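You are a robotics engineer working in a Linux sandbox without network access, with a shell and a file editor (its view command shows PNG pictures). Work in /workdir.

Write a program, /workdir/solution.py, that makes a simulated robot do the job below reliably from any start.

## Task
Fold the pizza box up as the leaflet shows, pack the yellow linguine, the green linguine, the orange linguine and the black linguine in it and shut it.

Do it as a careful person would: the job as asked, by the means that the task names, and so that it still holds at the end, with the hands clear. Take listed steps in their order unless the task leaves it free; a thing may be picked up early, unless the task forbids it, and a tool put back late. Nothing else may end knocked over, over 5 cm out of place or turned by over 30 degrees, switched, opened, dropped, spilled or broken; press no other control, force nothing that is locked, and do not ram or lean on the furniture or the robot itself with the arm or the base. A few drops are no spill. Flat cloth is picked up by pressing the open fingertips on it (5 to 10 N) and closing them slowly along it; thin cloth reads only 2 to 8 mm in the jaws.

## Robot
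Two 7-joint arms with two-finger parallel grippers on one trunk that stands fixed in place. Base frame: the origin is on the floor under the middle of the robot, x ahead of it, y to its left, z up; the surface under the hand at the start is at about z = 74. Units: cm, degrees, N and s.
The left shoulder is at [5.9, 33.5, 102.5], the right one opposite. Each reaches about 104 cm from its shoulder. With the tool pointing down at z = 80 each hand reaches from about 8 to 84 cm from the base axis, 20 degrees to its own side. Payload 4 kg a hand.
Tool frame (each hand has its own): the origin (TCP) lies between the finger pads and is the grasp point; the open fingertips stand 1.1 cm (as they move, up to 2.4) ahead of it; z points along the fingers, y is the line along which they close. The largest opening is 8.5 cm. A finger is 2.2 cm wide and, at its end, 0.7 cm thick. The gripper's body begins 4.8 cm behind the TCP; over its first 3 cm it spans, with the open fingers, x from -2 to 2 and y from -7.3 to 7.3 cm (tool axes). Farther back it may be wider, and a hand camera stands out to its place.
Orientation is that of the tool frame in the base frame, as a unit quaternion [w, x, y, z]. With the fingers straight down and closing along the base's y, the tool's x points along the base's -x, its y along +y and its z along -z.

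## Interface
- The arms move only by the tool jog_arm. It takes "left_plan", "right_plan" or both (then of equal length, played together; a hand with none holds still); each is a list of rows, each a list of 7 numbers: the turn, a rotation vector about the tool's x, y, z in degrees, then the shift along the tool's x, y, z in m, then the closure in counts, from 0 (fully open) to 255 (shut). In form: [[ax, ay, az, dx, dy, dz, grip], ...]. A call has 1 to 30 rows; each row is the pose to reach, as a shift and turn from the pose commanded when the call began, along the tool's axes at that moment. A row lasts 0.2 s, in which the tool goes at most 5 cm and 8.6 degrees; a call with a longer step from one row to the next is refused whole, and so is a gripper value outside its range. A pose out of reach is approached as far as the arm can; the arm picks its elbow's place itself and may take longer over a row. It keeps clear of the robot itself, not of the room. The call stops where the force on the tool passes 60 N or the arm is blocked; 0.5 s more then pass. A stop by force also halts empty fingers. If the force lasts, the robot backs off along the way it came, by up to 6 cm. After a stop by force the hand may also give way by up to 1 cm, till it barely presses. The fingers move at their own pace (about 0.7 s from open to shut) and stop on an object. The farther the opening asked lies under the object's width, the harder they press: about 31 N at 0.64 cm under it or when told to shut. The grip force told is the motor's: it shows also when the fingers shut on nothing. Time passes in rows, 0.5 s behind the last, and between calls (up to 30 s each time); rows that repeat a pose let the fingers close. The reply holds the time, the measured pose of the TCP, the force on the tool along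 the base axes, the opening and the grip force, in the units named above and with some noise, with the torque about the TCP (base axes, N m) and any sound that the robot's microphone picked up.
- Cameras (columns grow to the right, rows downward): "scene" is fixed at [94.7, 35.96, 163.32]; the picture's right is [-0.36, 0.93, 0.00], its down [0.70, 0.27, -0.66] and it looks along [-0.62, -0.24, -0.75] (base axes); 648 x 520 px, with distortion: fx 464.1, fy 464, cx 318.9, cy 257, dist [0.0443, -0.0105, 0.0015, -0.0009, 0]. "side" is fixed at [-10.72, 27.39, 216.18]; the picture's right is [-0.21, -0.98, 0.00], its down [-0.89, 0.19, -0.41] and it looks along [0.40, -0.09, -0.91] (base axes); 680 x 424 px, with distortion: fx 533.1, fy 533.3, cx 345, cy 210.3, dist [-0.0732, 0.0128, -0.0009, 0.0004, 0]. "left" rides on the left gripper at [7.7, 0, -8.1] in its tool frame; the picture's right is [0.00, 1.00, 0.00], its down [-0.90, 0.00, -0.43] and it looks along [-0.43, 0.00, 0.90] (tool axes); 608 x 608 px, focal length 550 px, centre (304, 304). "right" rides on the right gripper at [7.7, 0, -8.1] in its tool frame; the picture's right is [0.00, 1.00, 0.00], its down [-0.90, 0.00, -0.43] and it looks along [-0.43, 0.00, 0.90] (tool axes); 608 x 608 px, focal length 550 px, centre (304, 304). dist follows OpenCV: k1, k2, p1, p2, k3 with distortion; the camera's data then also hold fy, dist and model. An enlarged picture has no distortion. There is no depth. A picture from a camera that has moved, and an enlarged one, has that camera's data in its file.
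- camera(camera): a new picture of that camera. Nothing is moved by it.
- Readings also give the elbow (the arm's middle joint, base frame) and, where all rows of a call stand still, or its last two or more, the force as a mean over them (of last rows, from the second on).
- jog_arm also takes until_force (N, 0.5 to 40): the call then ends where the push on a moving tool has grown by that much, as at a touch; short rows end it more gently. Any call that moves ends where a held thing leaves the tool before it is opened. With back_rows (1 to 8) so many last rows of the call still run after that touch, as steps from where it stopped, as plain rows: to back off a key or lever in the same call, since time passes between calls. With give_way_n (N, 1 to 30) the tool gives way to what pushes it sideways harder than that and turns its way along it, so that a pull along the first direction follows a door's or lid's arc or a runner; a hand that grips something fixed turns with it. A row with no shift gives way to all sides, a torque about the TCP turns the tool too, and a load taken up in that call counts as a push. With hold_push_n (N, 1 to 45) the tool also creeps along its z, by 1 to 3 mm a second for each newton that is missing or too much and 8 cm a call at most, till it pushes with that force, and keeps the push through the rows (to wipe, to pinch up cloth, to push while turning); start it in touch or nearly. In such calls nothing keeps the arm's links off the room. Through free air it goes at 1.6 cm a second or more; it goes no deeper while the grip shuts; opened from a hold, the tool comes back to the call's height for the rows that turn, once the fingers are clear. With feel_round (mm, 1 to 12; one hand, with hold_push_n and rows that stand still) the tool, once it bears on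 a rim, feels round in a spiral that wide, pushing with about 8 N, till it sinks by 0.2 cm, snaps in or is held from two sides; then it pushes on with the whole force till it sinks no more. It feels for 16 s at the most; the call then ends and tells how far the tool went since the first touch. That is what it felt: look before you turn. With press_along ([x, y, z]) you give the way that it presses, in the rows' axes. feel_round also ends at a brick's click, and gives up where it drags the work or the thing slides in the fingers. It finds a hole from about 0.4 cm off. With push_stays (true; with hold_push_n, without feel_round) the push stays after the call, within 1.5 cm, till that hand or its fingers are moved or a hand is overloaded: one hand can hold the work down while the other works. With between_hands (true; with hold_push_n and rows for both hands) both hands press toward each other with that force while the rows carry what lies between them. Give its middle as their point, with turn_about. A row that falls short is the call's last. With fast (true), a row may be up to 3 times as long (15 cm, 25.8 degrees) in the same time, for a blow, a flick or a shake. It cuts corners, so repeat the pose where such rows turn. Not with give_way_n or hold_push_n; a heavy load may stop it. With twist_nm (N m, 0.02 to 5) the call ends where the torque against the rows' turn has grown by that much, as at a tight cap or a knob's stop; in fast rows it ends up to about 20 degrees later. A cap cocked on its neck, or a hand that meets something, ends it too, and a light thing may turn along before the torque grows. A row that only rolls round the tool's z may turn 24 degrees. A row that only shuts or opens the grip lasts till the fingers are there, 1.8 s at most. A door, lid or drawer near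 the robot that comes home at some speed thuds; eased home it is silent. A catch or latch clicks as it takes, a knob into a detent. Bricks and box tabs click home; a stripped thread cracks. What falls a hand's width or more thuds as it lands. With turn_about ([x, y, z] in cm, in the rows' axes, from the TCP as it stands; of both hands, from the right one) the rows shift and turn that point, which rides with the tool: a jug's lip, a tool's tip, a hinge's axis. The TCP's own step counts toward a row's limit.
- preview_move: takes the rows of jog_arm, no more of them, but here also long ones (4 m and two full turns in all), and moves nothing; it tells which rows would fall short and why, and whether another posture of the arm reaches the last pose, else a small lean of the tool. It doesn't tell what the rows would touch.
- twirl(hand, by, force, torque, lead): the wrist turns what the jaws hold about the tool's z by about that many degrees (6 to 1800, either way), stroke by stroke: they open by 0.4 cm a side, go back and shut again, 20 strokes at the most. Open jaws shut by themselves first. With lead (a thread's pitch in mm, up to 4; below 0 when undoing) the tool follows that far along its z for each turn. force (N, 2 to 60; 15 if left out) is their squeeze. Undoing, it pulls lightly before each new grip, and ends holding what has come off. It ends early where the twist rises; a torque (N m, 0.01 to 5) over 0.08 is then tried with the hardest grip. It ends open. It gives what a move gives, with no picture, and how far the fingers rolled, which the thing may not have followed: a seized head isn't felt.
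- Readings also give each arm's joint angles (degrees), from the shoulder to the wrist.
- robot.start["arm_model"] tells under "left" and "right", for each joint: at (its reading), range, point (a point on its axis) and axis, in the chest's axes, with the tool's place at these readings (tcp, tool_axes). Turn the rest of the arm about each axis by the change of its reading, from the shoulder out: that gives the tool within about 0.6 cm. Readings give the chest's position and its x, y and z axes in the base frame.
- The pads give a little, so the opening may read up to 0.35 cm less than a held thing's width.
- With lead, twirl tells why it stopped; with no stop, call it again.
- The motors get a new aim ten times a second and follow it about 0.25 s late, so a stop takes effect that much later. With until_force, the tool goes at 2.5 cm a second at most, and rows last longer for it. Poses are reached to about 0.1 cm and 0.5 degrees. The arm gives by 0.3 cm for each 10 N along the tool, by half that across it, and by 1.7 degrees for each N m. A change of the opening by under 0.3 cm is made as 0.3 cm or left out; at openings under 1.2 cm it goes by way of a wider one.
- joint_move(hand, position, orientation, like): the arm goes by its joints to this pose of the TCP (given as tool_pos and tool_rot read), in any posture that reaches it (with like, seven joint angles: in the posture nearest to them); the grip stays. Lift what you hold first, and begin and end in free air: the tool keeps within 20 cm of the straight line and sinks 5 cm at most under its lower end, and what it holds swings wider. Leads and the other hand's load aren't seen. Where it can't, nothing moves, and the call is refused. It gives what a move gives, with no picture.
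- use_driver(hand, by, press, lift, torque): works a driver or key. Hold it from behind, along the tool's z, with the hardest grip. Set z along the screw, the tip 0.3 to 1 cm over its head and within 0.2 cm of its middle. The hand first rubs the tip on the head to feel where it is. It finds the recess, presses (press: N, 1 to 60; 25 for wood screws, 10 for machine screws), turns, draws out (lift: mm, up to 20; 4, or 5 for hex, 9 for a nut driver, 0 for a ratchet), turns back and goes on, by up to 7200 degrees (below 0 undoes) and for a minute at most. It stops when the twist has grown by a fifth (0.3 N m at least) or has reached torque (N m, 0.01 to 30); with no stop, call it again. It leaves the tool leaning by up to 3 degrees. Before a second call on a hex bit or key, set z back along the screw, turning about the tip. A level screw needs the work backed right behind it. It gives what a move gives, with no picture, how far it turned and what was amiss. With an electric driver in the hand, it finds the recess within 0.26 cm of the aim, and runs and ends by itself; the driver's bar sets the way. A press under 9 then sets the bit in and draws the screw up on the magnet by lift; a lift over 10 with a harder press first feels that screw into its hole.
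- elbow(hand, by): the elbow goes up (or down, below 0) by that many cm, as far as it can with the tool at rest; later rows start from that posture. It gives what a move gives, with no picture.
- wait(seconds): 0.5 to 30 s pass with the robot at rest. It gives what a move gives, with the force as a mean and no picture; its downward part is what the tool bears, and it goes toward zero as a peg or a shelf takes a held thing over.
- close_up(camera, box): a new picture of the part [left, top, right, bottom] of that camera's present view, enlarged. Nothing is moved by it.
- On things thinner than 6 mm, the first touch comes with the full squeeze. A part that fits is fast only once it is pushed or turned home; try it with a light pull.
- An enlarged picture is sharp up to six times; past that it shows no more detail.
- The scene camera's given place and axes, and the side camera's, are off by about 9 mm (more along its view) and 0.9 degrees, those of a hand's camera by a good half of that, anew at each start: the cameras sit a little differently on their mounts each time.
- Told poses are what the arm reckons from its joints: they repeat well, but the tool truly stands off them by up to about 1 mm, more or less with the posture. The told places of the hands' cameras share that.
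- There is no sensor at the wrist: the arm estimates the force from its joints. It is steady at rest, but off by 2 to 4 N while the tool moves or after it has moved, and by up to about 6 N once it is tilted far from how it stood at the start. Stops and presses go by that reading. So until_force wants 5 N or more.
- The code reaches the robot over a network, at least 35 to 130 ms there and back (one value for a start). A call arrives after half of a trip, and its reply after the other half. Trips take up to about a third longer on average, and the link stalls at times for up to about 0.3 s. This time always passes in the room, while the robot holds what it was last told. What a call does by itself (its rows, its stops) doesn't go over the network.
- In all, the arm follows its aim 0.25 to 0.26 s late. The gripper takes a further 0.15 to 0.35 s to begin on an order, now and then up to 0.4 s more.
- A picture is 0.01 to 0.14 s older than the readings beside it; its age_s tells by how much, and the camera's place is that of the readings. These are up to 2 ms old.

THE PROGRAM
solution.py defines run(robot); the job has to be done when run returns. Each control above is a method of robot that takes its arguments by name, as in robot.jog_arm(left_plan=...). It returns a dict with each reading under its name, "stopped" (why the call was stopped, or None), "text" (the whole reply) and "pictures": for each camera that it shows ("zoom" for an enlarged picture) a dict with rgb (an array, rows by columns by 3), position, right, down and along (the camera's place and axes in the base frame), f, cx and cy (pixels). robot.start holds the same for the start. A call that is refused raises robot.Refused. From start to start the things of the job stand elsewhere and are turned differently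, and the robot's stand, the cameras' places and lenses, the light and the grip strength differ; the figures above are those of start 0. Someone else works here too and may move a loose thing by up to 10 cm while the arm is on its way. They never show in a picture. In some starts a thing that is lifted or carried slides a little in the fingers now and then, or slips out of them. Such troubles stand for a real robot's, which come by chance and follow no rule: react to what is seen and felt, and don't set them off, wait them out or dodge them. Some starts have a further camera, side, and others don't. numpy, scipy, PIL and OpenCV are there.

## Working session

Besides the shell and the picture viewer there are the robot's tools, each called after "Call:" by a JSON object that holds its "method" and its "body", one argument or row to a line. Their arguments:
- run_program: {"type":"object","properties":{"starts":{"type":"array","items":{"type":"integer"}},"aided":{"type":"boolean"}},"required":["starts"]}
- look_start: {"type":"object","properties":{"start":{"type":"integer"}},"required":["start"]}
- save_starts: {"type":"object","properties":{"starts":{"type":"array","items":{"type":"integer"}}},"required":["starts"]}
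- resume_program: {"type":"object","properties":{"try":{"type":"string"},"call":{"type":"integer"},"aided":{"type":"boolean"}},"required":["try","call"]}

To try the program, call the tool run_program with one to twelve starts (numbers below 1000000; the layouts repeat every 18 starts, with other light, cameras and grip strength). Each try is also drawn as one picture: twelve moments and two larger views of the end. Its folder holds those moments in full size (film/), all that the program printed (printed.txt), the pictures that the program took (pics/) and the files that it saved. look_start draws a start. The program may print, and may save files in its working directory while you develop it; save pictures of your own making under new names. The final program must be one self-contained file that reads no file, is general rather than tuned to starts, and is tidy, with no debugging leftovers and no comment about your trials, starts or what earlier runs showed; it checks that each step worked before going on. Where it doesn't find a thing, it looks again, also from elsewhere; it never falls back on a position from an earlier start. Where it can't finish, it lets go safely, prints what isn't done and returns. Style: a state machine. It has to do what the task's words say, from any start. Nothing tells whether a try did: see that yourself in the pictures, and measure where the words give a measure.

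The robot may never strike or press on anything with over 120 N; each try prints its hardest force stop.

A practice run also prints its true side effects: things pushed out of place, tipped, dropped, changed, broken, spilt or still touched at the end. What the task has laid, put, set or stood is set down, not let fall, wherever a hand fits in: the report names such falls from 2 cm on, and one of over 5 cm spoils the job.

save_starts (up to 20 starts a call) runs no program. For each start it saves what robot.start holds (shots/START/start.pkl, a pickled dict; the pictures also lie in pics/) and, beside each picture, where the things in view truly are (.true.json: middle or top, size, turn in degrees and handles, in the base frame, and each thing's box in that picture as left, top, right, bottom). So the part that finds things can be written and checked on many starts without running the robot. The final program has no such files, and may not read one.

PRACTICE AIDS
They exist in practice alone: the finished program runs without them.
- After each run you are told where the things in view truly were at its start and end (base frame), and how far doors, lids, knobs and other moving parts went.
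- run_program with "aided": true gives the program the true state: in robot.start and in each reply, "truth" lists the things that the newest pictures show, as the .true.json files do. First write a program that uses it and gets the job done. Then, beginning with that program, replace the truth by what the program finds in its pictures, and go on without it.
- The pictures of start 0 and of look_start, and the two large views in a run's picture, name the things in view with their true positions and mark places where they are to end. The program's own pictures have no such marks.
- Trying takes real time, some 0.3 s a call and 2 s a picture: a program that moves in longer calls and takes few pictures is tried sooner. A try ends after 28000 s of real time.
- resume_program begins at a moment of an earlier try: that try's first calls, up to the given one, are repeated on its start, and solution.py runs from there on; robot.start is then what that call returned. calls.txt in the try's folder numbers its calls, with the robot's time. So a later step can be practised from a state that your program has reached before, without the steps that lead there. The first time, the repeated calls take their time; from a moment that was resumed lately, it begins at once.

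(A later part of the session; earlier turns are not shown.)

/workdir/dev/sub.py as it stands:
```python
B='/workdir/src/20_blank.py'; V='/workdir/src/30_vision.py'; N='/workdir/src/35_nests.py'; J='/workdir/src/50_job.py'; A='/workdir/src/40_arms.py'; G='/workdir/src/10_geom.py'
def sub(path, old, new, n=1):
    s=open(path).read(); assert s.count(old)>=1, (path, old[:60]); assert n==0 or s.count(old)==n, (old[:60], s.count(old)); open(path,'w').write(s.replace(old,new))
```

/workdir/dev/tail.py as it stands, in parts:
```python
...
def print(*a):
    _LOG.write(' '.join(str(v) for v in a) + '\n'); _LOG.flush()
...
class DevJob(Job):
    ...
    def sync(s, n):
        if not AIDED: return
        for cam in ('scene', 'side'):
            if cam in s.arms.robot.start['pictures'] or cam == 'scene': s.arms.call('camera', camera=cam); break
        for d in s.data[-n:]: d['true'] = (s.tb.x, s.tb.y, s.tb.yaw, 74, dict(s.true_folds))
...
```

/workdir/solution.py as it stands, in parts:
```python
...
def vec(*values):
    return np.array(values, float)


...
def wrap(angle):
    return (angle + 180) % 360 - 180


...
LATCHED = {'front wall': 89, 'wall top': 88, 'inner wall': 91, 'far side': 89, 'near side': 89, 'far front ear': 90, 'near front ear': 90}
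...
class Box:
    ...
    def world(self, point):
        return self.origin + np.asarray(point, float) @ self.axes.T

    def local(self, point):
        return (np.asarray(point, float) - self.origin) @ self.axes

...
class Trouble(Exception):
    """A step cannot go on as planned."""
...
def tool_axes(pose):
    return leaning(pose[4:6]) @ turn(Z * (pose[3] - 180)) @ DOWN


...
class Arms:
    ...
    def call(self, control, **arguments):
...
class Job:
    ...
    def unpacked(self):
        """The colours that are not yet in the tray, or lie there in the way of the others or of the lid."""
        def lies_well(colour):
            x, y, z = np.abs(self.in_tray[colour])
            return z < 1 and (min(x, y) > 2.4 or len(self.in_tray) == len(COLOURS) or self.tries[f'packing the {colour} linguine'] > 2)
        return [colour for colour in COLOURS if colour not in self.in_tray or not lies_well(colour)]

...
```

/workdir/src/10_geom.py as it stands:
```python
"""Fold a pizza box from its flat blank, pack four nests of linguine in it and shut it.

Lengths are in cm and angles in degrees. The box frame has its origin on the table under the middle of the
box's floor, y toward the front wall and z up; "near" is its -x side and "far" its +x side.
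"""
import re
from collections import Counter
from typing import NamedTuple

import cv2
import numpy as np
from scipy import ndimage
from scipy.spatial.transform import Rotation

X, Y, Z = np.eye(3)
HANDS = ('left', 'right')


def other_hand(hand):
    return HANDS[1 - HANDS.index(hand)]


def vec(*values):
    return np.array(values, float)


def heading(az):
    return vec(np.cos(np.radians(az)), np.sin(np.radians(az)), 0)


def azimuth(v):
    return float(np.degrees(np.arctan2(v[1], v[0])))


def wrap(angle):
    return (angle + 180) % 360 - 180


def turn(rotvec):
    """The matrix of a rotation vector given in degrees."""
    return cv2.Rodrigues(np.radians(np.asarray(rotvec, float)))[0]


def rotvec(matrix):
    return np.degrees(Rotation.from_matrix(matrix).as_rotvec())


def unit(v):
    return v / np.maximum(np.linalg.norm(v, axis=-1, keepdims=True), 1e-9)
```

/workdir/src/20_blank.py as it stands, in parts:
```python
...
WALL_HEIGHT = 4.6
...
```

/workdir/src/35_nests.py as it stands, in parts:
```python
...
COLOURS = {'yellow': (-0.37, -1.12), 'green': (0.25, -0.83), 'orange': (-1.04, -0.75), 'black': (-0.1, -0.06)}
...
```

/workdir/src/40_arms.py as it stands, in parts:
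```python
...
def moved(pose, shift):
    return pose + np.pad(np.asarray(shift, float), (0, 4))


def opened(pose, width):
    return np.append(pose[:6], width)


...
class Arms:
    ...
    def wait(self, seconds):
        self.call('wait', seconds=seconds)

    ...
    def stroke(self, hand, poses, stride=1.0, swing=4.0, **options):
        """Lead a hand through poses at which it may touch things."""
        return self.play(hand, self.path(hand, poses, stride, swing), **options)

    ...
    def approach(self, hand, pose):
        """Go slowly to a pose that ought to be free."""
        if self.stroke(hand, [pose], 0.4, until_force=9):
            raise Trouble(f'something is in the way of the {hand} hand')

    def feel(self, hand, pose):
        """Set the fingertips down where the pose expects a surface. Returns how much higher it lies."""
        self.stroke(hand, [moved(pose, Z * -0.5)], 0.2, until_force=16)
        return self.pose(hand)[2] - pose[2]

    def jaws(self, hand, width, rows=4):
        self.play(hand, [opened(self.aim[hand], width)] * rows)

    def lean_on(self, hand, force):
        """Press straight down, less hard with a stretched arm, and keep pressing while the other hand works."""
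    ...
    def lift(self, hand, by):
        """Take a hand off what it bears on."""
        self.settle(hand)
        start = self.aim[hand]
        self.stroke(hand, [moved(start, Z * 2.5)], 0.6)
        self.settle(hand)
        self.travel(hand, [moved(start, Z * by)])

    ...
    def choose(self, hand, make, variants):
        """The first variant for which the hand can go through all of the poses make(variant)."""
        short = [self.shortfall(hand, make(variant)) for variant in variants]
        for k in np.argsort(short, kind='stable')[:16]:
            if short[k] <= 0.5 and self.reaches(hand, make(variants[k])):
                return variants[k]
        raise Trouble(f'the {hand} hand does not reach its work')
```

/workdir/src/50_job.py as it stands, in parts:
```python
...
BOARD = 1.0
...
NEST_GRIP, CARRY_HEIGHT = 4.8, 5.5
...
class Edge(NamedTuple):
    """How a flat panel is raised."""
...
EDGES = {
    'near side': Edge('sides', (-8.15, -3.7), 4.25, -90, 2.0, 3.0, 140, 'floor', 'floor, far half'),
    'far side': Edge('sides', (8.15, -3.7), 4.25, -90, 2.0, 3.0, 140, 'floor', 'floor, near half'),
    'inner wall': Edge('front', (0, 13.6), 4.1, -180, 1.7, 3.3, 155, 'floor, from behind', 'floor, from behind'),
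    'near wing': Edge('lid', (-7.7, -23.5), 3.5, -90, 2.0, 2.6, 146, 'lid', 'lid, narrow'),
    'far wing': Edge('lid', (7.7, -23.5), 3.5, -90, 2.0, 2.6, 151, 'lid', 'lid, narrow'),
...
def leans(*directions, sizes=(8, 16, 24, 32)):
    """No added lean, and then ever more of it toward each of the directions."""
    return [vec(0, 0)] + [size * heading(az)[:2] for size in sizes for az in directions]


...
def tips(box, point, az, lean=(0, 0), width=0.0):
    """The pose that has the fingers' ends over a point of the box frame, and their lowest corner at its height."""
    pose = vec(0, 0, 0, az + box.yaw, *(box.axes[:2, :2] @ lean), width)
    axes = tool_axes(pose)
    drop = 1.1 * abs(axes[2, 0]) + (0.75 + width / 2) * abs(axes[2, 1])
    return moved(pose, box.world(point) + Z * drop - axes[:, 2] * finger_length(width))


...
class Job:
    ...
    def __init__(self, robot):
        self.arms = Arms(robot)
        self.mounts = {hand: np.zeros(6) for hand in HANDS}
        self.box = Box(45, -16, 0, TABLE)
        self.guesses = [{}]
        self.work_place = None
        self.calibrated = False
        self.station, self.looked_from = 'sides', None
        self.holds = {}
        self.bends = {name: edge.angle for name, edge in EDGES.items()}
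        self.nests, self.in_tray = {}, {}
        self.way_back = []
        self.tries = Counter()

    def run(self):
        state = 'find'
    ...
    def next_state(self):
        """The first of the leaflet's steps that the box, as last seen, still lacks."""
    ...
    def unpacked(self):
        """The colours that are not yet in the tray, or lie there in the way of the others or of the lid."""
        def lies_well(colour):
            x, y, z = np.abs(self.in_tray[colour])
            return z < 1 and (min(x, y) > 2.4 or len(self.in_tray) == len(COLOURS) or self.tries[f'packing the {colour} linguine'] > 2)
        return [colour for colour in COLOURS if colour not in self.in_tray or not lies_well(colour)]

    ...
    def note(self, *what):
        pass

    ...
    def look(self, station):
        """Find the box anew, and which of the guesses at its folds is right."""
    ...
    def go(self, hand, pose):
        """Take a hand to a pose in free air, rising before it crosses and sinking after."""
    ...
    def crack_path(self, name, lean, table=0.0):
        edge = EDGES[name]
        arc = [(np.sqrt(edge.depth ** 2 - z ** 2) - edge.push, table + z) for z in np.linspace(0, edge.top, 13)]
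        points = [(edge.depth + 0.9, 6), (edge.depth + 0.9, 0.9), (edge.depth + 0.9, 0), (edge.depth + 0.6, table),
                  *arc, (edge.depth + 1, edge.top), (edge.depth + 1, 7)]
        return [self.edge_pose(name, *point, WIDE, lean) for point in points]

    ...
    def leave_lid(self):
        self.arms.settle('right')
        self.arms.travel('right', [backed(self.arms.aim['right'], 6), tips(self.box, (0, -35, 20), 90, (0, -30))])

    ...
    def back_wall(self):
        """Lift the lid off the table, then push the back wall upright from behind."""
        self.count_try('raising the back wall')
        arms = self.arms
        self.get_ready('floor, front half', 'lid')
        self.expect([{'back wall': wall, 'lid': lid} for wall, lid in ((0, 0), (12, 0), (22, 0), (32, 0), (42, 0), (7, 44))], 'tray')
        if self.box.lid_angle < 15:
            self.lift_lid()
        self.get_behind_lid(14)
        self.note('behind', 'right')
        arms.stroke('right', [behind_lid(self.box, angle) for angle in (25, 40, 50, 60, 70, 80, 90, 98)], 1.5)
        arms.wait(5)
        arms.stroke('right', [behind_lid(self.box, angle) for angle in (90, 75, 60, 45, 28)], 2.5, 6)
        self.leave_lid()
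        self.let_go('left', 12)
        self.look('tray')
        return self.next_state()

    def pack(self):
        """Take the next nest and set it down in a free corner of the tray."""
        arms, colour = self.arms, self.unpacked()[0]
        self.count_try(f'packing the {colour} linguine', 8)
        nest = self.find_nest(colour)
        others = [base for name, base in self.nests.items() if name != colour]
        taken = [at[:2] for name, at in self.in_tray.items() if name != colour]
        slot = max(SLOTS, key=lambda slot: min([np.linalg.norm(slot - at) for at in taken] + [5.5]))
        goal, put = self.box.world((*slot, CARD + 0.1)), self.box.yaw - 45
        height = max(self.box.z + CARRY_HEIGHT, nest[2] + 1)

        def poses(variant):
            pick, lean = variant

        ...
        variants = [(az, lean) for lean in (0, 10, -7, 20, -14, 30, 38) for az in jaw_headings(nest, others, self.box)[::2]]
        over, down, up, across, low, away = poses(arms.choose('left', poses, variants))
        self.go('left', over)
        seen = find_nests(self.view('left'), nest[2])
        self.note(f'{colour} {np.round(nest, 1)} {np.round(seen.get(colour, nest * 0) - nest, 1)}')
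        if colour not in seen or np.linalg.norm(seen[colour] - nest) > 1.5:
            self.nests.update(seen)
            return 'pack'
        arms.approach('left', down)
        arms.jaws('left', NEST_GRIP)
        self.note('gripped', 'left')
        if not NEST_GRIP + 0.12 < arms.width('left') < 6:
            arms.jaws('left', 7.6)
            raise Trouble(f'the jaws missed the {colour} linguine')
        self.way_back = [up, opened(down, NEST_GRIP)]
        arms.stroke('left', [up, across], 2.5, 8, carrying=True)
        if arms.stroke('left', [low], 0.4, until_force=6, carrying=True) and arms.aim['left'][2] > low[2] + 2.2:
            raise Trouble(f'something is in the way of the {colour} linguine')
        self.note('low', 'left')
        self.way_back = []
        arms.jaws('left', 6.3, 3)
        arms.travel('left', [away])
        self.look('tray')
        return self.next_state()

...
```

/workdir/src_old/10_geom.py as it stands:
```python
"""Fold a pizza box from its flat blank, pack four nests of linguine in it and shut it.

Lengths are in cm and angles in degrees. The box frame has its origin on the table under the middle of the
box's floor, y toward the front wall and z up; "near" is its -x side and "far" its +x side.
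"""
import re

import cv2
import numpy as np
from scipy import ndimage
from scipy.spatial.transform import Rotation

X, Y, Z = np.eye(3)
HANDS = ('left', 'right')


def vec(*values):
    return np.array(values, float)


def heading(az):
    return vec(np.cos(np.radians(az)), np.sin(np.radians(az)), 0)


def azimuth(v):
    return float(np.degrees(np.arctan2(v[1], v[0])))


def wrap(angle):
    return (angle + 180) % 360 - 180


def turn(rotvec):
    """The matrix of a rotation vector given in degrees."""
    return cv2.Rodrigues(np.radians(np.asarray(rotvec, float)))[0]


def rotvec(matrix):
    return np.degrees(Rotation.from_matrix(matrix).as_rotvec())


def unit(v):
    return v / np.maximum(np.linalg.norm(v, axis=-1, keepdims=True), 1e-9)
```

```bash
cd /workdir && awk '/== lid_edge/{f=1} /== back_wall/{f=0} f' runs/059_start53/log.txt | cut -c1-175; awk '/== lid_edge/{f=1} /== back_wall/{f=0} f' runs/059_start52/log.txt | cut -c1-175 | grep -E 'STOP|hold|==|crack'
```

```text
== lid_edge #340 [ 37.1 -28.1   2.5]
hold lid #345 t=505  |l [0.2,-19.0,1.0] F[-5,15,34] w8.56 f1
look lid v49 218/335 d0.033 mv0.6 [] e -0.14 -0.08 0.2  #354 t=511 
cracked -0.19 [0. 0.] #359 t=525  |l [0.8,-18.6,1.0] F[-1,9,34] w8.64 f2 |r [-4.7,-23.4,2.6] F[-1,-1,-1] w6.56 f0
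look lid v51 259/331 d0.035 mv0.8 [NWg=-6] e -0.29 -0.08 0.1  #369 t=531 
== place #369 [ 37.6 -28.8   3.1]
slid #377 t=553  |r [8.3,-0.1,2.0] F[1,0,0] w0.29 f25
look sides v53 374/478 d0.017 mv0.4 [] e -0.24 -0.04 0.2  #388 t=562 
== lid_edge #388 [ 35.4 -27.1   0.5]
hold lid #395 t=578  |l [0.2,-19.0,1.0] F[-5,15,37] w8.56 f1
look lid v55 264/333 d0.033 mv0.6 [] e -0.27 -0.10 0.2  #404 t=583 
cracked -0.22 [0. 0.] #409 t=596  |l [0.8,-18.7,1.0] F[-2,10,36] w8.61 f2 |r [-4.8,-23.6,2.6] F[0,0,0] w6.53 f0
look lid v57 253/332 d0.036 mv0.9 [] e -0.28 -0.09 0.3  #419 t=603 
== lid_edge #419 [ 36.2 -27.8   0.9]
cracked -0.18 [0. 0.] #424 t=619 NWg=50 |l [0.3,-18.6,1.0] F[0,6,35] w8.67 f3 |r [-5.5,-23.6,2.9] F[-13,-3,5] w6.8 f7
look lid v59 222/328 d0.034 mv0.7 [NWg=26] e -0.25 -0.07 0.2  #434 t=626 NWg=21
  STOP stopped in row 8 (left hand): the arm was blocked; the commanded pose is now the measured one
hold lid, narrow #445 t=647  |l [0.6,-19.6,1.1] F[-5,10,27] w4.56 f6
look lid v61 235/331 d0.033 mv0.5 [] e -0.28 -0.04 0.3  #454 t=653 
bent #459 t=670 NWg=138 |r [-3.3,-23.6,2.1] F[-3,0,3] w4.4 f2
look lid v63 244/306 d0.035 mv0.1 [NWg=82] e -0.28 -0.06 0.2  #469 t=679 NWg=80
== lid_edge #469 [ 36.6 -28.4   1.5]
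hold lid #479 t=702  |l [0.3,-19.0,1.0] F[-6,14,34] w8.61 f2
look lid v65 236/308 d0.037 mv0.4 [] e -0.24 -0.09 0.3  #488 t=708 
cracked -0.21 [0. 0.] #493 t=721 FWg=62 |l [-0.2,-18.9,1.0] F[-8,8,34] w8.64 f3 |r [5.5,-23.7,3.3] F[10,-5,7] w6.75 f7
look lid v67 232/308 d0.038 mv0.6 [FWg=23] e -0.31 -0.10 0.3  #503 t=728 FWg=28
  STOP stopped in row 8 (left hand): the arm was blocked; the commanded pose is now the measured one
hold lid, narrow #513 t=747  |l [0.6,-19.7,1.1] F[-3,11,28] w4.48 f6
look lid v69 253/305 d0.031 mv0.8 [] e -0.28 -0.06 0.2  #522 t=752 
bent #527 t=769 FWg=148 |r [3.3,-23.5,1.8] F[3,-2,2] w4.4 f2
look lid v71 245/282 d0.032 mv0.1 [FWg=86] e -0.19 -0.07 0.2  #537 t=777 FWg=86
== lid_edge #537 [ 37.  -29.7   1. ]
cracked -0.15 [0. 0.] #542 t=792 F=67 |l [0.2,-19.1,1.1] F[-3,10,27] w4.48 f6 |r [0.1,-26.9,3.4] F[-1,-10,11] w6.8 f8
look lid v73 224/279 d0.034 mv0.3 [F=24] e -0.18 0.07 0.4  #552 t=801 F=31
bent #557 t=820 F=133 |r [-0.0,-25.2,2.3] F[-2,-4,1] w4.4 f2
look lid v75 213/246 d0.035 mv0.3 [F=77] e -0.20 -0.12 0.2  #567 t=831 F=77
== place #567 [ 37.  -29.7   1.1]
slid #576 t=849  |r [8.3,0.1,2.0] F[0,-1,-2] w0.29 f25
look sides v77 363/460 d0.018 mv0.4 [] e -0.26 -0.09 0.3  #587 t=858 
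== lid_edge #335 [ 46.5 -24.8   0.4]
  STOP stopped in row 8 (left hand): the arm was blocked (hand on something outside); the commanded pose is now the measured one
hold lid #341 t=531  |l [0.7,-19.4,1.0] F[-6,11,26] w8.56 f0
cracked -0.15 [0. 0.] #355 t=550 NWg=45 |l [1.0,-18.6,1.0] F[2,6,26] w8.65 f2 |r [-5.6,-23.7,2.8] F[-14,-3,3] w6.84 f8
  STOP stopped in row 8 (left hand): the arm was blocked; the commanded pose is now the measured one
hold lid, narrow #374 t=578  |l [0.7,-19.5,1.0] F[-3,14,26] w4.55 f6
== lid_edge #394 [ 47.4 -26.5   1.3]
  STOP stopped in row 8 (left hand): the arm was blocked (hand on something outside); the commanded pose is now the measured one
hold lid #404 t=625  |l [0.6,-19.5,1.0] F[-4,15,25] w8.56 f1
cracked -0.13 [0. 0.] #416 t=642 FWg=56 |l [-0.1,-18.9,1.0] F[-6,11,26] w8.56 f0 |r [5.6,-23.8,3.2] F[10,-3,3] w6.75 f6
  STOP stopped in row 8 (left hand): the arm was blocked; the commanded pose is now the measured one
hold lid, narrow #434 t=668  |l [0.7,-19.6,1.0] F[-4,10,23] w5.19 f8
== place #456 [ 47.9 -28.3   1.2]
== lid_edge #476 [ 46.5 -23.5   0.4]
hold lid, narrow #483 t=746  |l [0.2,-18.7,1.0] F[-8,16,36] w4.64 f10
cracked -0.12 [0. 0.] #497 t=768 F=67 |l [0.2,-18.3,1.0] F[-7,15,35] w4.64 f10 |r [0.0,-27.0,3.5] F[-3,-12,10] w6.84 f8
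```

```bash
cd /workdir && grep -h '^cracked' runs/05[789]_*/log.txt | wc -l; grep '^cracked' runs/05[789]_*/log.txt | grep -vE '(NS|FS|IW|NWg|FWg|F)=[2-9][0-9]' | cut -c1-200; grep -h '^cracked' runs/05[789]_*/log.txt | grep -oE ' (NS|FS|IW|NWg|FWg|F)=[0-9]+' | sort | awk -F= '{a[$1]=a[$1]" "$2} END{for(k in a) print k, a[k]}'
```

```text
104
runs/058_start48/log.txt:cracked -0.08 [0. 0.] #328 t=514  |l [0.8,-18.6,1.0] F[-5,7,36] w8.68 f4 |r [-4.7,-23.5,2.8] F[1,2,0] w6.52 f0
runs/058_start48/log.txt:cracked -0.13 [0. 0.] #373 t=581  |l [0.9,-18.7,1.0] F[-4,9,38] w8.68 f5 |r [-4.7,-23.4,2.8] F[0,2,-1] w6.52 f0
runs/058_start49/log.txt:cracked -0.19 [-0. -8.] #393 t=578  |l [0.9,-18.9,1.0] F[0,7,38] w8.68 f4 |r [-4.9,-23.5,2.8] F[0,-1,-1] w6.53 f0
runs/059_start49/log.txt:cracked -0.20 [-0. -8.] #377 t=559  |l [0.8,-18.9,1.0] F[3,6,39] w8.68 f5 |r [-4.8,-23.6,2.7] F[-1,1,0] w6.53 f0
runs/059_start50/log.txt:cracked -0.22 [-0. -8.] #351 t=524 NWg=3 |l [0.7,-18.7,1.0] F[1,6,38] w8.64 f1 |r [-4.7,-23.5,2.8] F[-1,2,0] w6.48 f0
runs/059_start51/log.txt:cracked -0.11 [0. 0.] #339 t=518  |l [0.8,-18.8,1.0] F[-1,7,35] w8.64 f3 |r [-4.8,-23.5,2.8] F[2,0,0] w6.51 f0
runs/059_start53/log.txt:cracked -0.19 [0. 0.] #359 t=525  |l [0.8,-18.6,1.0] F[-1,9,34] w8.64 f2 |r [-4.7,-23.4,2.6] F[-1,-1,-1] w6.56 f0
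runs/059_start53/log.txt:cracked -0.22 [0. 0.] #409 t=596  |l [0.8,-18.7,1.0] F[-2,10,36] w8.61 f2 |r [-4.8,-23.6,2.6] F[0,0,0] w6.53 f0
 FWg  56 58 58 60 60 61 61 62 62 62 62 62 63 63 64 64
 NWg  3 42 43 44 44 45 45 45 46 46 47 48 48 49 50 52 52
 FS  50 50 52 54 54 54 54 55 55 55 55 55 55 55 56 57
 IW  57 58 59 59 60 60 60 60 60 61 61 63 63 63 64 64
 NS  40 41 41 42 42 42 42 43 43 43 43 44 44 44 44 45
 F  65 66 66 66 67 67 67 67 68 68 68 69 70 70 72 73
```

```bash
cd /workdir
PYTHONPATH=dev python3 - <<'E'
from sub import *
sub(J, "'near wing': Edge('lid', (-7.7, -23.5), 3.5, -90, 2.0,", "'near wing': Edge('lid', (-7.7, -23.5), 3.5, -90, 2.5,")
sub(J, """        edge = EDGES[name]
        arc = [(np.sqrt(edge.depth ** 2 - z ** 2) - edge.push, table + z) for z in np.linspace(0, edge.top, 13)]
""", """        edge = EDGES[name]
        push = edge.push + 0.3 * min(self.tries['raising the ' + name] - 1, 2)
        arc = [(np.sqrt(edge.depth ** 2 - z ** 2) - push, table + z) for z in np.linspace(0, edge.top, 13)]
""")
sub(J, """        arms.approach('left', down)
        arms.jaws('left', NEST_GRIP)
""", """        arms.approach('left', down)
        ground = arms.feel('left', moved(down, Z * -(1.1 + BOARD))) - BOARD
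        down = moved(down, Z * ground * (ground > -BOARD - 0.35))
        arms.stroke('left', [down] * 2)
        self.note(f'ground {ground:.2f}', 'left')
        arms.jaws('left', NEST_GRIP)
""")
sub(J, """        self.way_back = []
        arms.jaws('left', 6.3, 3)
""", """        self.way_back = []
        self.set_down.add(colour)
        arms.jaws('left', 6.3, 3)
""")
sub(J, """        self.nests, self.in_tray = {}, {}
""", """        self.nests, self.in_tray, self.set_down = {}, {}, set()
""")
sub(J, """        self.way_back = [up, opened(down, NEST_GRIP)]
""", """        self.way_back = [up, opened(down, NEST_GRIP)]
        self.set_down.discard(colour)
""")
sub(J, '''        """The colours that are not yet in the tray, or lie there in the way of the others or of the lid."""
        def lies_well(colour):
            x, y, z = np.abs(self.in_tray[colour])
            return z < 1 and (min(x, y) > 2.4 or len(self.in_tray) == len(COLOURS) or self.tries[f'packing the {colour} linguine'] > 2)
''', '''        """The colours that are not yet in the tray, or have fallen into it, or lie in the way of the others or of the lid."""
        def lies_well(colour):
            x, y, z = np.abs(self.in_tray[colour])
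            neatly = colour in self.set_down and (min(x, y) > 2.4 or len(self.in_tray) == len(COLOURS))
            return z < 1 and (neatly or self.tries[f'packing the {colour} linguine'] > 3)
''')
sub(J, """        self.leave_lid()
        arms.wait(10)
        self.look('tray')
        return self.next_state()
""", '''        self.leave_lid()
        self.seat_front_wall()
        self.look('tray')
        return self.next_state()

    def seat_front_wall(self):
        """Press the top of the front wall level again, as its tabs have some play in their slots."""
        def poses(lean):
            return [tips(self.box, (0, 8, z), -90, lean) for z in (11, 6, WALL_HEIGHT)]
        over, near, down = poses(self.arms.choose('left', poses, leans(180, 135)))
        self.go('left', over)
        self.arms.approach('left', near)
        self.arms.feel('left', down)
        self.note('on top', 'left')
        self.arms.lean_on('left', 25)
        self.note('seated', 'left')
        self.arms.lift('left', 8)
''')
E
grep -hE '^look' runs/05[789]_*/log.txt | grep -E 'mv([3-9]|[1-9][0-9])' | cut -c1-150; grep -E '^(cal|== )' runs/059_start49/log.txt | cut -c1-100 | sed -n '1,4p;20,40p'; sed -n '553,557p' runs/059_start49/calls.txt | cut -c1-150
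```

```text
look sides v33 258/280 d0.022 mv3.3 [NBE=29] e 0.06 -0.00 -0.1  #196 t=262 NS=80 NBE=28
look sides v33 308/318 d0.020 mv3.0 [NBE=62] e 0.23 -0.04 0.4  #207 t=268 NS=80 NBE=62
== find #0 [ 45. -16.   0.]
== calibrate #14 [ 34.5 -23.   -0.2]
cal [-0.07 -0.42  0.52 -0.47  0.35 -0.07] 517/542 0.015 #30 t=40 
cal [-0.47 -0.22  0.1   0.23 -0.21  0.51] 580/626 0.015 #44 t=57 
== pack #555 [ 39.1 -22.7   2. ]
== pack #580 [ 39.1 -22.7   1.9]
== pack #602 [ 39.1 -22.7   2. ]
== pack #624 [ 39.  -22.7   2. ]
== pack #633 [ 39.  -22.7   2. ]
== recover #645 [ 39.  -22.7   2. ]
== find #647 [ 39.  -22.7   2. ]
== pack #669 [ 39.  -22.7   1.9]
== shut #691 [ 39.2 -23.1   2.7]
== finish #719 [ 39.3 -23.    2.9]
553 834.7 s elbow
554 834.8 s camera
555 834.9 s camera
556 839.1 s preview_move
557 843.4 s jog_arm
```

```bash
cd /workdir && cat > dev/m_drop.py <<'E'
FIRST, LAST = 'pack', 'done'
RESUME = dict(folds={**LATCHED, 'near back ear': 84, 'far back ear': 83, 'near wing': 83, 'far wing': 83, 'flap': 77, 'back wall': 39}, widths={'left': 8.5, 'right': 0})
MOUNTS = {'left': vec(-0.07, -0.42, 0.52, -0.47, 0.35, -0.07), 'right': vec(-0.47, -0.22, 0.1, 0.23, -0.21, 0.51)}
DROPS = {'yellow': [(0, 7.3)], 'green': [(-3, 9.3)], 'orange': [(1, 1)], 'black': [(-1, 1.5)]}
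RealJob = TheJob
class TheJob(RealJob):
    def resume(s):
        super().resume(); s.calibrated = True; s.work_place = s.box; s.mounts = MOUNTS; s.station = 'tray'
        s.arms.aim['right'][3] = 90 + wrap(s.arms.aim['right'][3] - 90)
        stroke = s.arms.stroke
        def faulty(hand, poses, *a, **k):
            if s.state == 'pack' and k.get('carrying') and len(poses) == 2 and DROPS.get(s.unpacked()[0]):
                at = DROPS[s.unpacked()[0]].pop(0)
                nest_at = poses[1][:3] + tool_axes(poses[1])[:, 2] * 1.2
                stroke(hand, [poses[0], moved(poses[1], (s.box.world((*at, 0)) - nest_at) * (1, 1, 0))], *a, **k)
                s.arms.jaws('left', 7, 2); s.arms.jaws('left', NEST_GRIP, 3); s.arms.wait(1)
                s.sync(1); s.arms.call('camera', camera='left'); print('DROPPED', at, [np.round(s.tb.local(c), 1).tolist() for c in s.true_nests])
                raise Trouble('injected drop')
            return stroke(hand, poses, *a, **k)
        s.arms.stroke = faulty
E
cat > dev/build.sh <<'E'
#!/bin/bash
cd /workdir; cat src/*.py > solution.py
if [ -n "$1" ]; then cat dev/tail.py >> solution.py; for m in "$@"; do cat dev/m_$m.py >> solution.py; done; fi
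python3 -m py_compile solution.py && wc -l solution.py
E
dev/build.sh real drop
```

```text
1703 solution.py
```

Call:
{"method": "resume_program", "body": {
  "try": "059_start49",
  "call": 555,
  "aided": true
}}

```text
start 49: the program ran to its end; ended at 1341 s after 446 calls; force stops 0; side effects: linguine was let fall 4 cm into its place; picture: runs/060_start49/film.png
truly, at the start (base frame, cm): pizza box middle [34.5, -23.1, 74.1], turned 180.0 degrees; linguine middle [27.5, 19.0, 76.5], turned -77.0 degrees; pizza box inside top [34.5, -23.2, 74.3], turned 180.0 degrees; linguine middle [29.5, 10.7, 76.5], turned -7.0 degrees; linguine middle [36.5, 21.1, 76.5], turned 63.0 degrees; linguine middle [38.5, 12.8, 76.5], turned 133.0 degrees; pizza box left front ear middle [44.9, -12.1, 74.1], turned to -0.0 degrees (shut 90.0, open 0.0); pizza box left side middle [44.8, -23.1, 74.1], turned to 0.0 degrees (shut 90.0, open 0.0); thumb nut middle [58.5, 25.0, 77.3], turned 90.0 degrees; pizza box leaflet middle [69.1, -33.3, 87.3], turned -85.0 degrees; thumb nut middle [58.5, 31.0, 77.3], turned 90.0 degrees; press spindle middle [65.5, 28.0, 78.2], turned 90.0 degrees; pizza box front wall middle [34.6, -12.2, 74.1], turned to -0.0 degrees (shut 90.0, open 0.0); pizza box wall top middle [34.6, -9.7, 74.1], turned to -0.0 degrees (shut 90.0, open 0.0); press piston middle [50.5, 32.5, 75.4], turned 90.0 degrees; pizza box left back ear middle [44.8, -33.9, 74.1], turned to 0.0 degrees (shut 90.0, open 0.0)
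truly, at the end (base frame, cm): pizza box middle [39.1, -22.5, 74.1], turned -178.0 degrees; linguine middle [42.4, -25.8, 75.8], turned 16.0 degrees; pizza box inside top [39.1, -22.7, 74.3], turned -178.0 degrees; linguine middle [35.0, -11.8, 76.5], turned 3.0 degrees; linguine middle [36.5, 21.1, 76.5], turned 63.0 degrees; linguine middle [38.5, 12.8, 76.5], turned 133.0 degrees; pizza box lid flap middle [39.9, -46.3, 88.6], turned to 79.3 degrees (shut 90.0, open 0.0); pizza box wall top middle [38.8, -14.2, 78.5], turned to 75.9 degrees (shut 90.0, open 0.0); pizza box right side middle [30.9, -22.8, 76.3], turned to 88.3 degrees (shut 90.0, open 0.0); pizza box right front ear middle [33.3, -14.4, 76.4], turned to 89.8 degrees (shut 90.0, open 0.0); pizza box inner wall middle [38.8, -14.5, 76.5], turned to 102.9 degrees (shut 90.0, open 0.0); pizza box front wall middle [38.8, -13.8, 76.3], turned to 89.5 degrees (shut 90.0, open 0.0); pizza box left front ear middle [44.3, -14.0, 76.3], turned to 89.6 degrees (shut 90.0, open 0.0); pizza box right back ear middle [33.6, -31.3, 76.4], turned to 83.2 degrees (shut 90.0, open 0.0); pizza box lid middle [39.7, -40.9, 82.0], turned to 2.1 degrees (shut 90.0, open 0.0); pizza box left side middle [47.3, -22.2, 76.3], turned to 88.9 degrees (shut 90.0, open 0.0)
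truly, parts that move: pizza box left front ear turns from 90 (shut) to 0 (open) degrees: -0 at the start, -0.1 to 142.2 on the way, 89.6 at the end; pizza box left side turns from 90 (shut) to 0 (open) degrees: 0 at the start, 0 to 134.2 on the way, 88.9 at the end; pizza box front wall turns from 90 (shut) to 0 (open) degrees: -0 at the start, -0.3 to 90.7 on the way, 89.5 at the end; pizza box wall top turns from 90 (shut) to 0 (open) degrees: -0 at the start, -0 to 93.9 on the way, 75.9 at the end; pizza box left back ear turns from 90 (shut) to 0 (open) degrees: 0 at the start, -0.1 to 143.3 on the way, 84 at the end; pizza box back wall turns from 90 (shut) to 0 (open) degrees: -0 at the start, -1.1 to 39.7 on the way, 37.4 at the end; pizza box left lid wing turns from 90 (shut) to 0 (open) degrees: 0 at the start, 0 to 146.3 on the way, 84.5 at the end; pizza box lid turns from 90 (shut) to 0 (open) degrees: 0 at the start, -0.4 to 11.8 on the way, 2.1 at the end
```

```bash
cd /workdir && cut -c1-200 runs/060_start49/log.txt | head -90; ls runs/060_start49/pics | tail -5
```

```text
resume [ 35.1 -19.9  99.2 -88.8  -0.7  28.6   8.5] [ 40.2 -58.9  96.6  91.4   1.  -30.3   0. ]
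== pack #4 [ 39.1 -22.5   2.1]
yellow [27.5 19.  75. ] [-0.  -0.2  0. ] #16 t=846 FS=89 NS=88 FFE=90 NFE=90 FBE=84 NBE=84 FW=90 WT=76 IW=103 BW=39 L=2 FWg=84 NWg=84 F=79
ground -0.18 #19 t=853  |l [-10.1,41.8,2.2] F[1,-1,0] w7.63 f0
gripped #20 t=855  |l [-10.1,41.7,1.6] F[1,-1,4] w5.21 f14
DROPPED (0, 7.3) [[0.3, 1.5, 1.8], [-8.4, 33.5, 2.5], [-1.1, 43.7, 2.5], [0.7, 35.3, 2.5]]
TROUBLE injected drop ['pack', 'faulty']
at #26 t=864  |l [0.0,7.2,6.3] F[1,-1,0] w4.75 f0 |r [-0.2,-35.2,20.5] F[1,0,0] w0.0 f31
   J [ 72.  45.  25.  88. -24.  42.   5.] [-65.  40. -27.  76.  -5.  88. 133.]
== recover #26 [ 39.1 -22.5   2.1]
== find #28 [ 39.1 -22.5   2.1]
survey 347/481 0.022 #41 t=882 
look tray v9 277/364 d0.020 mv0.3 [FBE=86] e -0.08 -0.19 -0.2  #50 t=891 
tray lid 40 {'y': [0.3, 1.5, 0.3]}
== pack #50 [ 39.  -22.7   1.9]
yellow [ 39.3 -21.2  75. ] [ 0.4 -0.2  0. ] #59 t=898 
  STOP stopped in row 3 (left hand): the held thing left the tool; the commanded pose is now the measured one
ground -0.81 #63 t=906  |l [0.4,1.4,1.5] F[1,-1,-2] w7.63 f0
gripped #64 t=908  |l [0.4,1.3,0.9] F[1,-2,-1] w5.16 f14
low #66 t=914  |l [3.5,-3.4,1.1] F[0,-1,0] w5.16 f14
look tray v14 327/356 d0.018 mv0.1 [] e -0.03 -0.18 -0.2  #75 t=922 
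tray lid 40 {'y': [3.2, -3.3, 0.3]}
== pack #75 [ 39.1 -22.7   1.9]
green [29.5 10.6 75. ] [-0. -0.  0.] #84 t=930 
ground 0.06 #87 t=938  |l [-8.5,33.7,2.1] F[1,-1,0] w7.68 f0
gripped #88 t=940  |l [-8.5,33.6,1.4] F[1,-2,0] w5.16 f11
DROPPED (-3, 9.3) [[3.2, -3.4, 1.8], [-3.7, 10.8, 2.5], [-1.1, 43.7, 2.5], [0.7, 35.3, 2.5]]
TROUBLE injected drop ['pack', 'faulty']
at #94 t=948  |l [-3.1,9.4,5.8] F[0,0,0] w4.75 f0 |r [0.1,-37.9,22.0] F[1,0,-1] w0.0 f31
   J [ 68.  46.  19.  82. -17.  55.  -1.] [-21.  22.  25.  93. -10.  68. -40.]
== recover #94 [ 39.1 -22.7   1.9]
== find #96 [ 39.1 -22.7   1.9]
survey 355/497 0.022 #108 t=963 
look tray v23 310/363 d0.018 mv0.3 [] e -0.01 -0.16 -0.1  #117 t=972 
tray lid 39 {'y': [3.2, -3.3, 0.3]}
== pack #117 [ 39.1 -22.7   1.9]
TROUBLE the green linguine is not to be seen ['pack', 'find_nest']
at #147 t=1006  |l [4.7,-4.7,36.4] F[2,-1,0] w8.52 f0 |r [0.0,-38.1,22.0] F[0,0,0] w0.0 f29
   J [ 48.  44. -11.  34.  -7.  81.  36.] [-21.  22.  25.  93. -10.  68. -40.]
== recover #147 [ 39.1 -22.7   1.9]
== find #147 [ 39.1 -22.7   1.9]
survey 327/502 0.023 #159 t=1018 
look tray v39 281/360 d0.020 mv0.3 [] e 0.03 -0.18 -0.2  #168 t=1028 
tray lid 40 {'y': [3.2, -3.3, 0.3]}
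== pack #168 [ 39.1 -22.7   1.8]
TROUBLE the green linguine is not to be seen ['pack', 'find_nest']
at #192 t=1056  |l [4.8,-4.5,36.2] F[2,-2,0] w8.52 f0 |r [0.1,-37.8,22.1] F[-1,0,-1] w0.0 f31
   J [ 47.  44. -12.  34.  -6.  82.  36.] [-21.  22.  25.  93.  -9.  68. -40.]
== recover #192 [ 39.1 -22.7   1.8]
== find #192 [ 39.1 -22.7   1.8]
survey 359/497 0.022 #204 t=1070 
look tray v53 278/362 d0.020 mv0.4 [] e -0.12 -0.19 0.1  #213 t=1079 
tray lid 39 {'y': [3.3, -3.3, 0.3]}
== pack #213 [ 39.  -22.7   2.1]
TROUBLE the green linguine is not to be seen ['pack', 'find_nest']
at #237 t=1108  |l [5.0,-4.5,36.4] F[1,-2,0] w8.52 f0 |r [0.1,-37.9,21.9] F[1,0,-1] w0.0 f30
   J [ 47.  44. -12.  34.  -6.  81.  35.] [-22.  22.  25.  92. -10.  68. -40.]
== recover #237 [ 39.  -22.7   2.1]
== find #237 [ 39.  -22.7   2.1]
survey 355/497 0.022 #249 t=1120 
look tray v67 318/359 d0.018 mv0.5 [] e -0.05 -0.17 -0.1  #258 t=1130 
tray lid 39 {'y': [3.2, -3.3, 0.3]}
== pack #258 [ 39.  -22.7   1.9]
TROUBLE the green linguine is not to be seen ['pack', 'find_nest']
at #283 t=1158  |l [4.8,-4.5,36.4] F[2,-1,-1] w8.52 f0 |r [0.1,-37.8,22.1] F[0,0,0] w0.0 f32
   J [ 46.  45. -14.  34.  -5.  82.  35.] [-21.  22.  25.  93.  -9.  68. -40.]
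== recover #283 [ 39.  -22.7   1.9]
== find #283 [ 39.  -22.7   1.9]
survey 348/493 0.022 #295 t=1170 
look tray v81 244/359 d0.021 mv0.3 [] e -0.08 -0.18 -0.2  #304 t=1179 
tray lid 38 {'y': [3.2, -3.3, 0.3]}
== pack #304 [ 39.  -22.7   1.8]
TROUBLE the green linguine is not to be seen ['pack', 'find_nest']
at #329 t=1209  |l [5.0,-4.5,36.3] F[3,-1,1] w8.52 f0 |r [0.3,-37.8,21.9] F[0,0,0] w0.0 f32
   J [ 46.  45. -16.  34.  -2.  81.  34.] [-22.  22.  24.  93. -10.  68. -40.]
== recover #329 [ 39.  -22.7   1.8]
== find #329 [ 39.  -22.7   1.8]
survey 329/511 0.023 #341 t=1223 
look tray v95 296/361 d0.019 mv0.5 [] e 0.01 -0.18 -0.2  #350 t=1233 
tray lid 39 {'y': [3.2, -3.3, 0.3]}
== pack #350 [ 39.1 -22.7   1.8]
TROUBLE the green linguine is not to be seen ['pack', 'find_nest']
at #376 t=1263  |l [4.8,-4.4,36.5] F[3,0,1] w8.52 f0 |r [-0.0,-37.5,21.9] F[0,0,0] w0.0 f32
   J [ 45.  44. -17.  35.  -2.  80.  34.] [-21.  21.  25.  94. -10.  67. -40.]
== recover #376 [ 39.1 -22.7   1.8]
== find #376 [ 39.1 -22.7   1.8]
survey 352/500 0.022 #389 t=1276 
look tray v109 308/360 d0.019 mv0.3 [] e -0.01 -0.19 -0.2  #399 t=1287 
tray lid 40 {'y': [3.2, -3.3, 0.3]}
== pack #399 [ 39.1 -22.7   1.8]
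992_right.png
995_right.json
995_right.png
999_left.json
999_left.png
```

```bash
cd /workdir && cat dev/lib.py | head -40; cat dev/t_looks.py; cat dev/t_nest.py | head -30; OMP_NUM_THREADS=1 python3 dev/t_looks.py 060_start49 "[22,23,24,25]" 600
```

```text
import pickle, sys, glob, time
for f in sorted(glob.glob('/workdir/src/[1-3]*.py')): exec(open(f).read())
def draw(view, box, window=4, scale=1):
    im = cv2.resize(view.rgb.astype(np.uint8)[:, :, ::-1], None, fx=scale, fy=scale, interpolation=cv2.INTER_CUBIC).copy()
    rim = Rim(box, view); off = rim.measure(window)
    for p, n, o, s in zip(rim.pixel, rim.normal, off, rim.skyline):
        col = (0, 0, 255) if not np.isfinite(o) else (0, 255, 0) if abs(o) < 1.8 else (0, 255, 255)
        cv2.circle(im, tuple(np.round(((p + 0.5) * scale - 0.5) * 16).astype(int)), 20, col, -1, cv2.LINE_AA, 4)
    return im
def tile(ims, cols, w=None, name='/workdir/m.jpg'):
    if w: ims = [cv2.resize(i, (w, int(i.shape[0] * w / i.shape[1])), interpolation=cv2.INTER_AREA) for i in ims]
    ims = ims + [ims[0] * 0] * (-len(ims) % cols)
    cv2.imwrite(name, np.vstack([np.hstack(ims[i:i + cols]) for i in range(0, len(ims), cols)]))
exec(open('/workdir/dev/lib.py').read())
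def load(run):
    D = pickle.load(open(f'/workdir/runs/{run}/looks.pkl', 'rb'))
    for d in D: d['pic']['rgb'] = cv2.imdecode(d['pic']['rgb'], 1)
    return D
def mk(d): return View(d['pic'], d['hand'], d['mount'], d['w'])
if __name__ == '__main__':
    D = load(sys.argv[1]); idx = eval(sys.argv[2]) if len(sys.argv) > 2 else range(len(D)); ims = []
    for i in idx:
        d = D[i]; im = draw(mk(d), Box(*d['true'])) if len(sys.argv) > 4 else np.ascontiguousarray(d['pic']['rgb'][:, :, ::-1])
        cv2.putText(im, f"{i} {d['tag']} {d['hand'][0]}", (5, 25), 0, 0.9, (0, 255, 255), 2); ims.append(im)
    tile(ims, 4, int(sys.argv[3]) if len(sys.argv) > 3 else 390)
import sys, json; sys.path.insert(0, '/workdir/dev'); from t_looks import *
def truth(n):
    P = {}
    for f in glob.glob(f'/workdir/shots/{n % 18}/pics/*.true.json'):
        t = json.load(open(f)); t = t if isinstance(t, list) else t['things']
        for x in t:
            if x['name'] == 'linguine': P[tuple(x['centre'])] = 1
    return np.array(list(P))
def data():
    for n in range(18):
        p = pickle.load(open(f'/workdir/shots/{n}/start.pkl', 'rb'))['pictures']
        for h in ('left', 'right'): yield f's{n}{h[0]}', View(p[h], h, np.zeros(6), 8.5), truth(n)
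    for n in range(18, 27):
        for k, p in enumerate(pickle.load(open(f'/workdir/runs/043_start{n}/views.pkl', 'rb'))['pics']):
            if p['hand'] == 'left' and p['tag'] == 'survey': yield f'v{n}.{k}', View(p, 'left', np.zeros(6), 8.5), truth(n)
    for r in ('051_start36', '048_start33', '049_start22', '049_start26'):
        for k, d in enumerate(load(r)):
            if d.get('tag') in ('pack',): yield f'{r[-2:]}.{k}', mk(d), np.array(d['nests']).reshape(-1, 3)
if __name__ == '__main__':
    E = []
    for tag, v, T in data():
        N = find_nests(v, 75)
        for c, n in N.items():
            d = np.linalg.norm(T[:, :2] - n[:2], axis=1).min() if len(T) else 9
            if d > 2: print('false', tag, c, np.round(n, 1))
            elif tag[0] not in 'sv': E.append((round(v.position[2]), d))
        for t in T:
            px = v.project(t[None])
            if v.shows(px, 25)[0] and v.sample(v.free, px[None])[0, 0] > 0.5 and not any(np.linalg.norm(t[:2] - n[:2]) < 2 for n in N.values()): print('miss', tag, np.round(px[0]))
    E = np.array(E)
```

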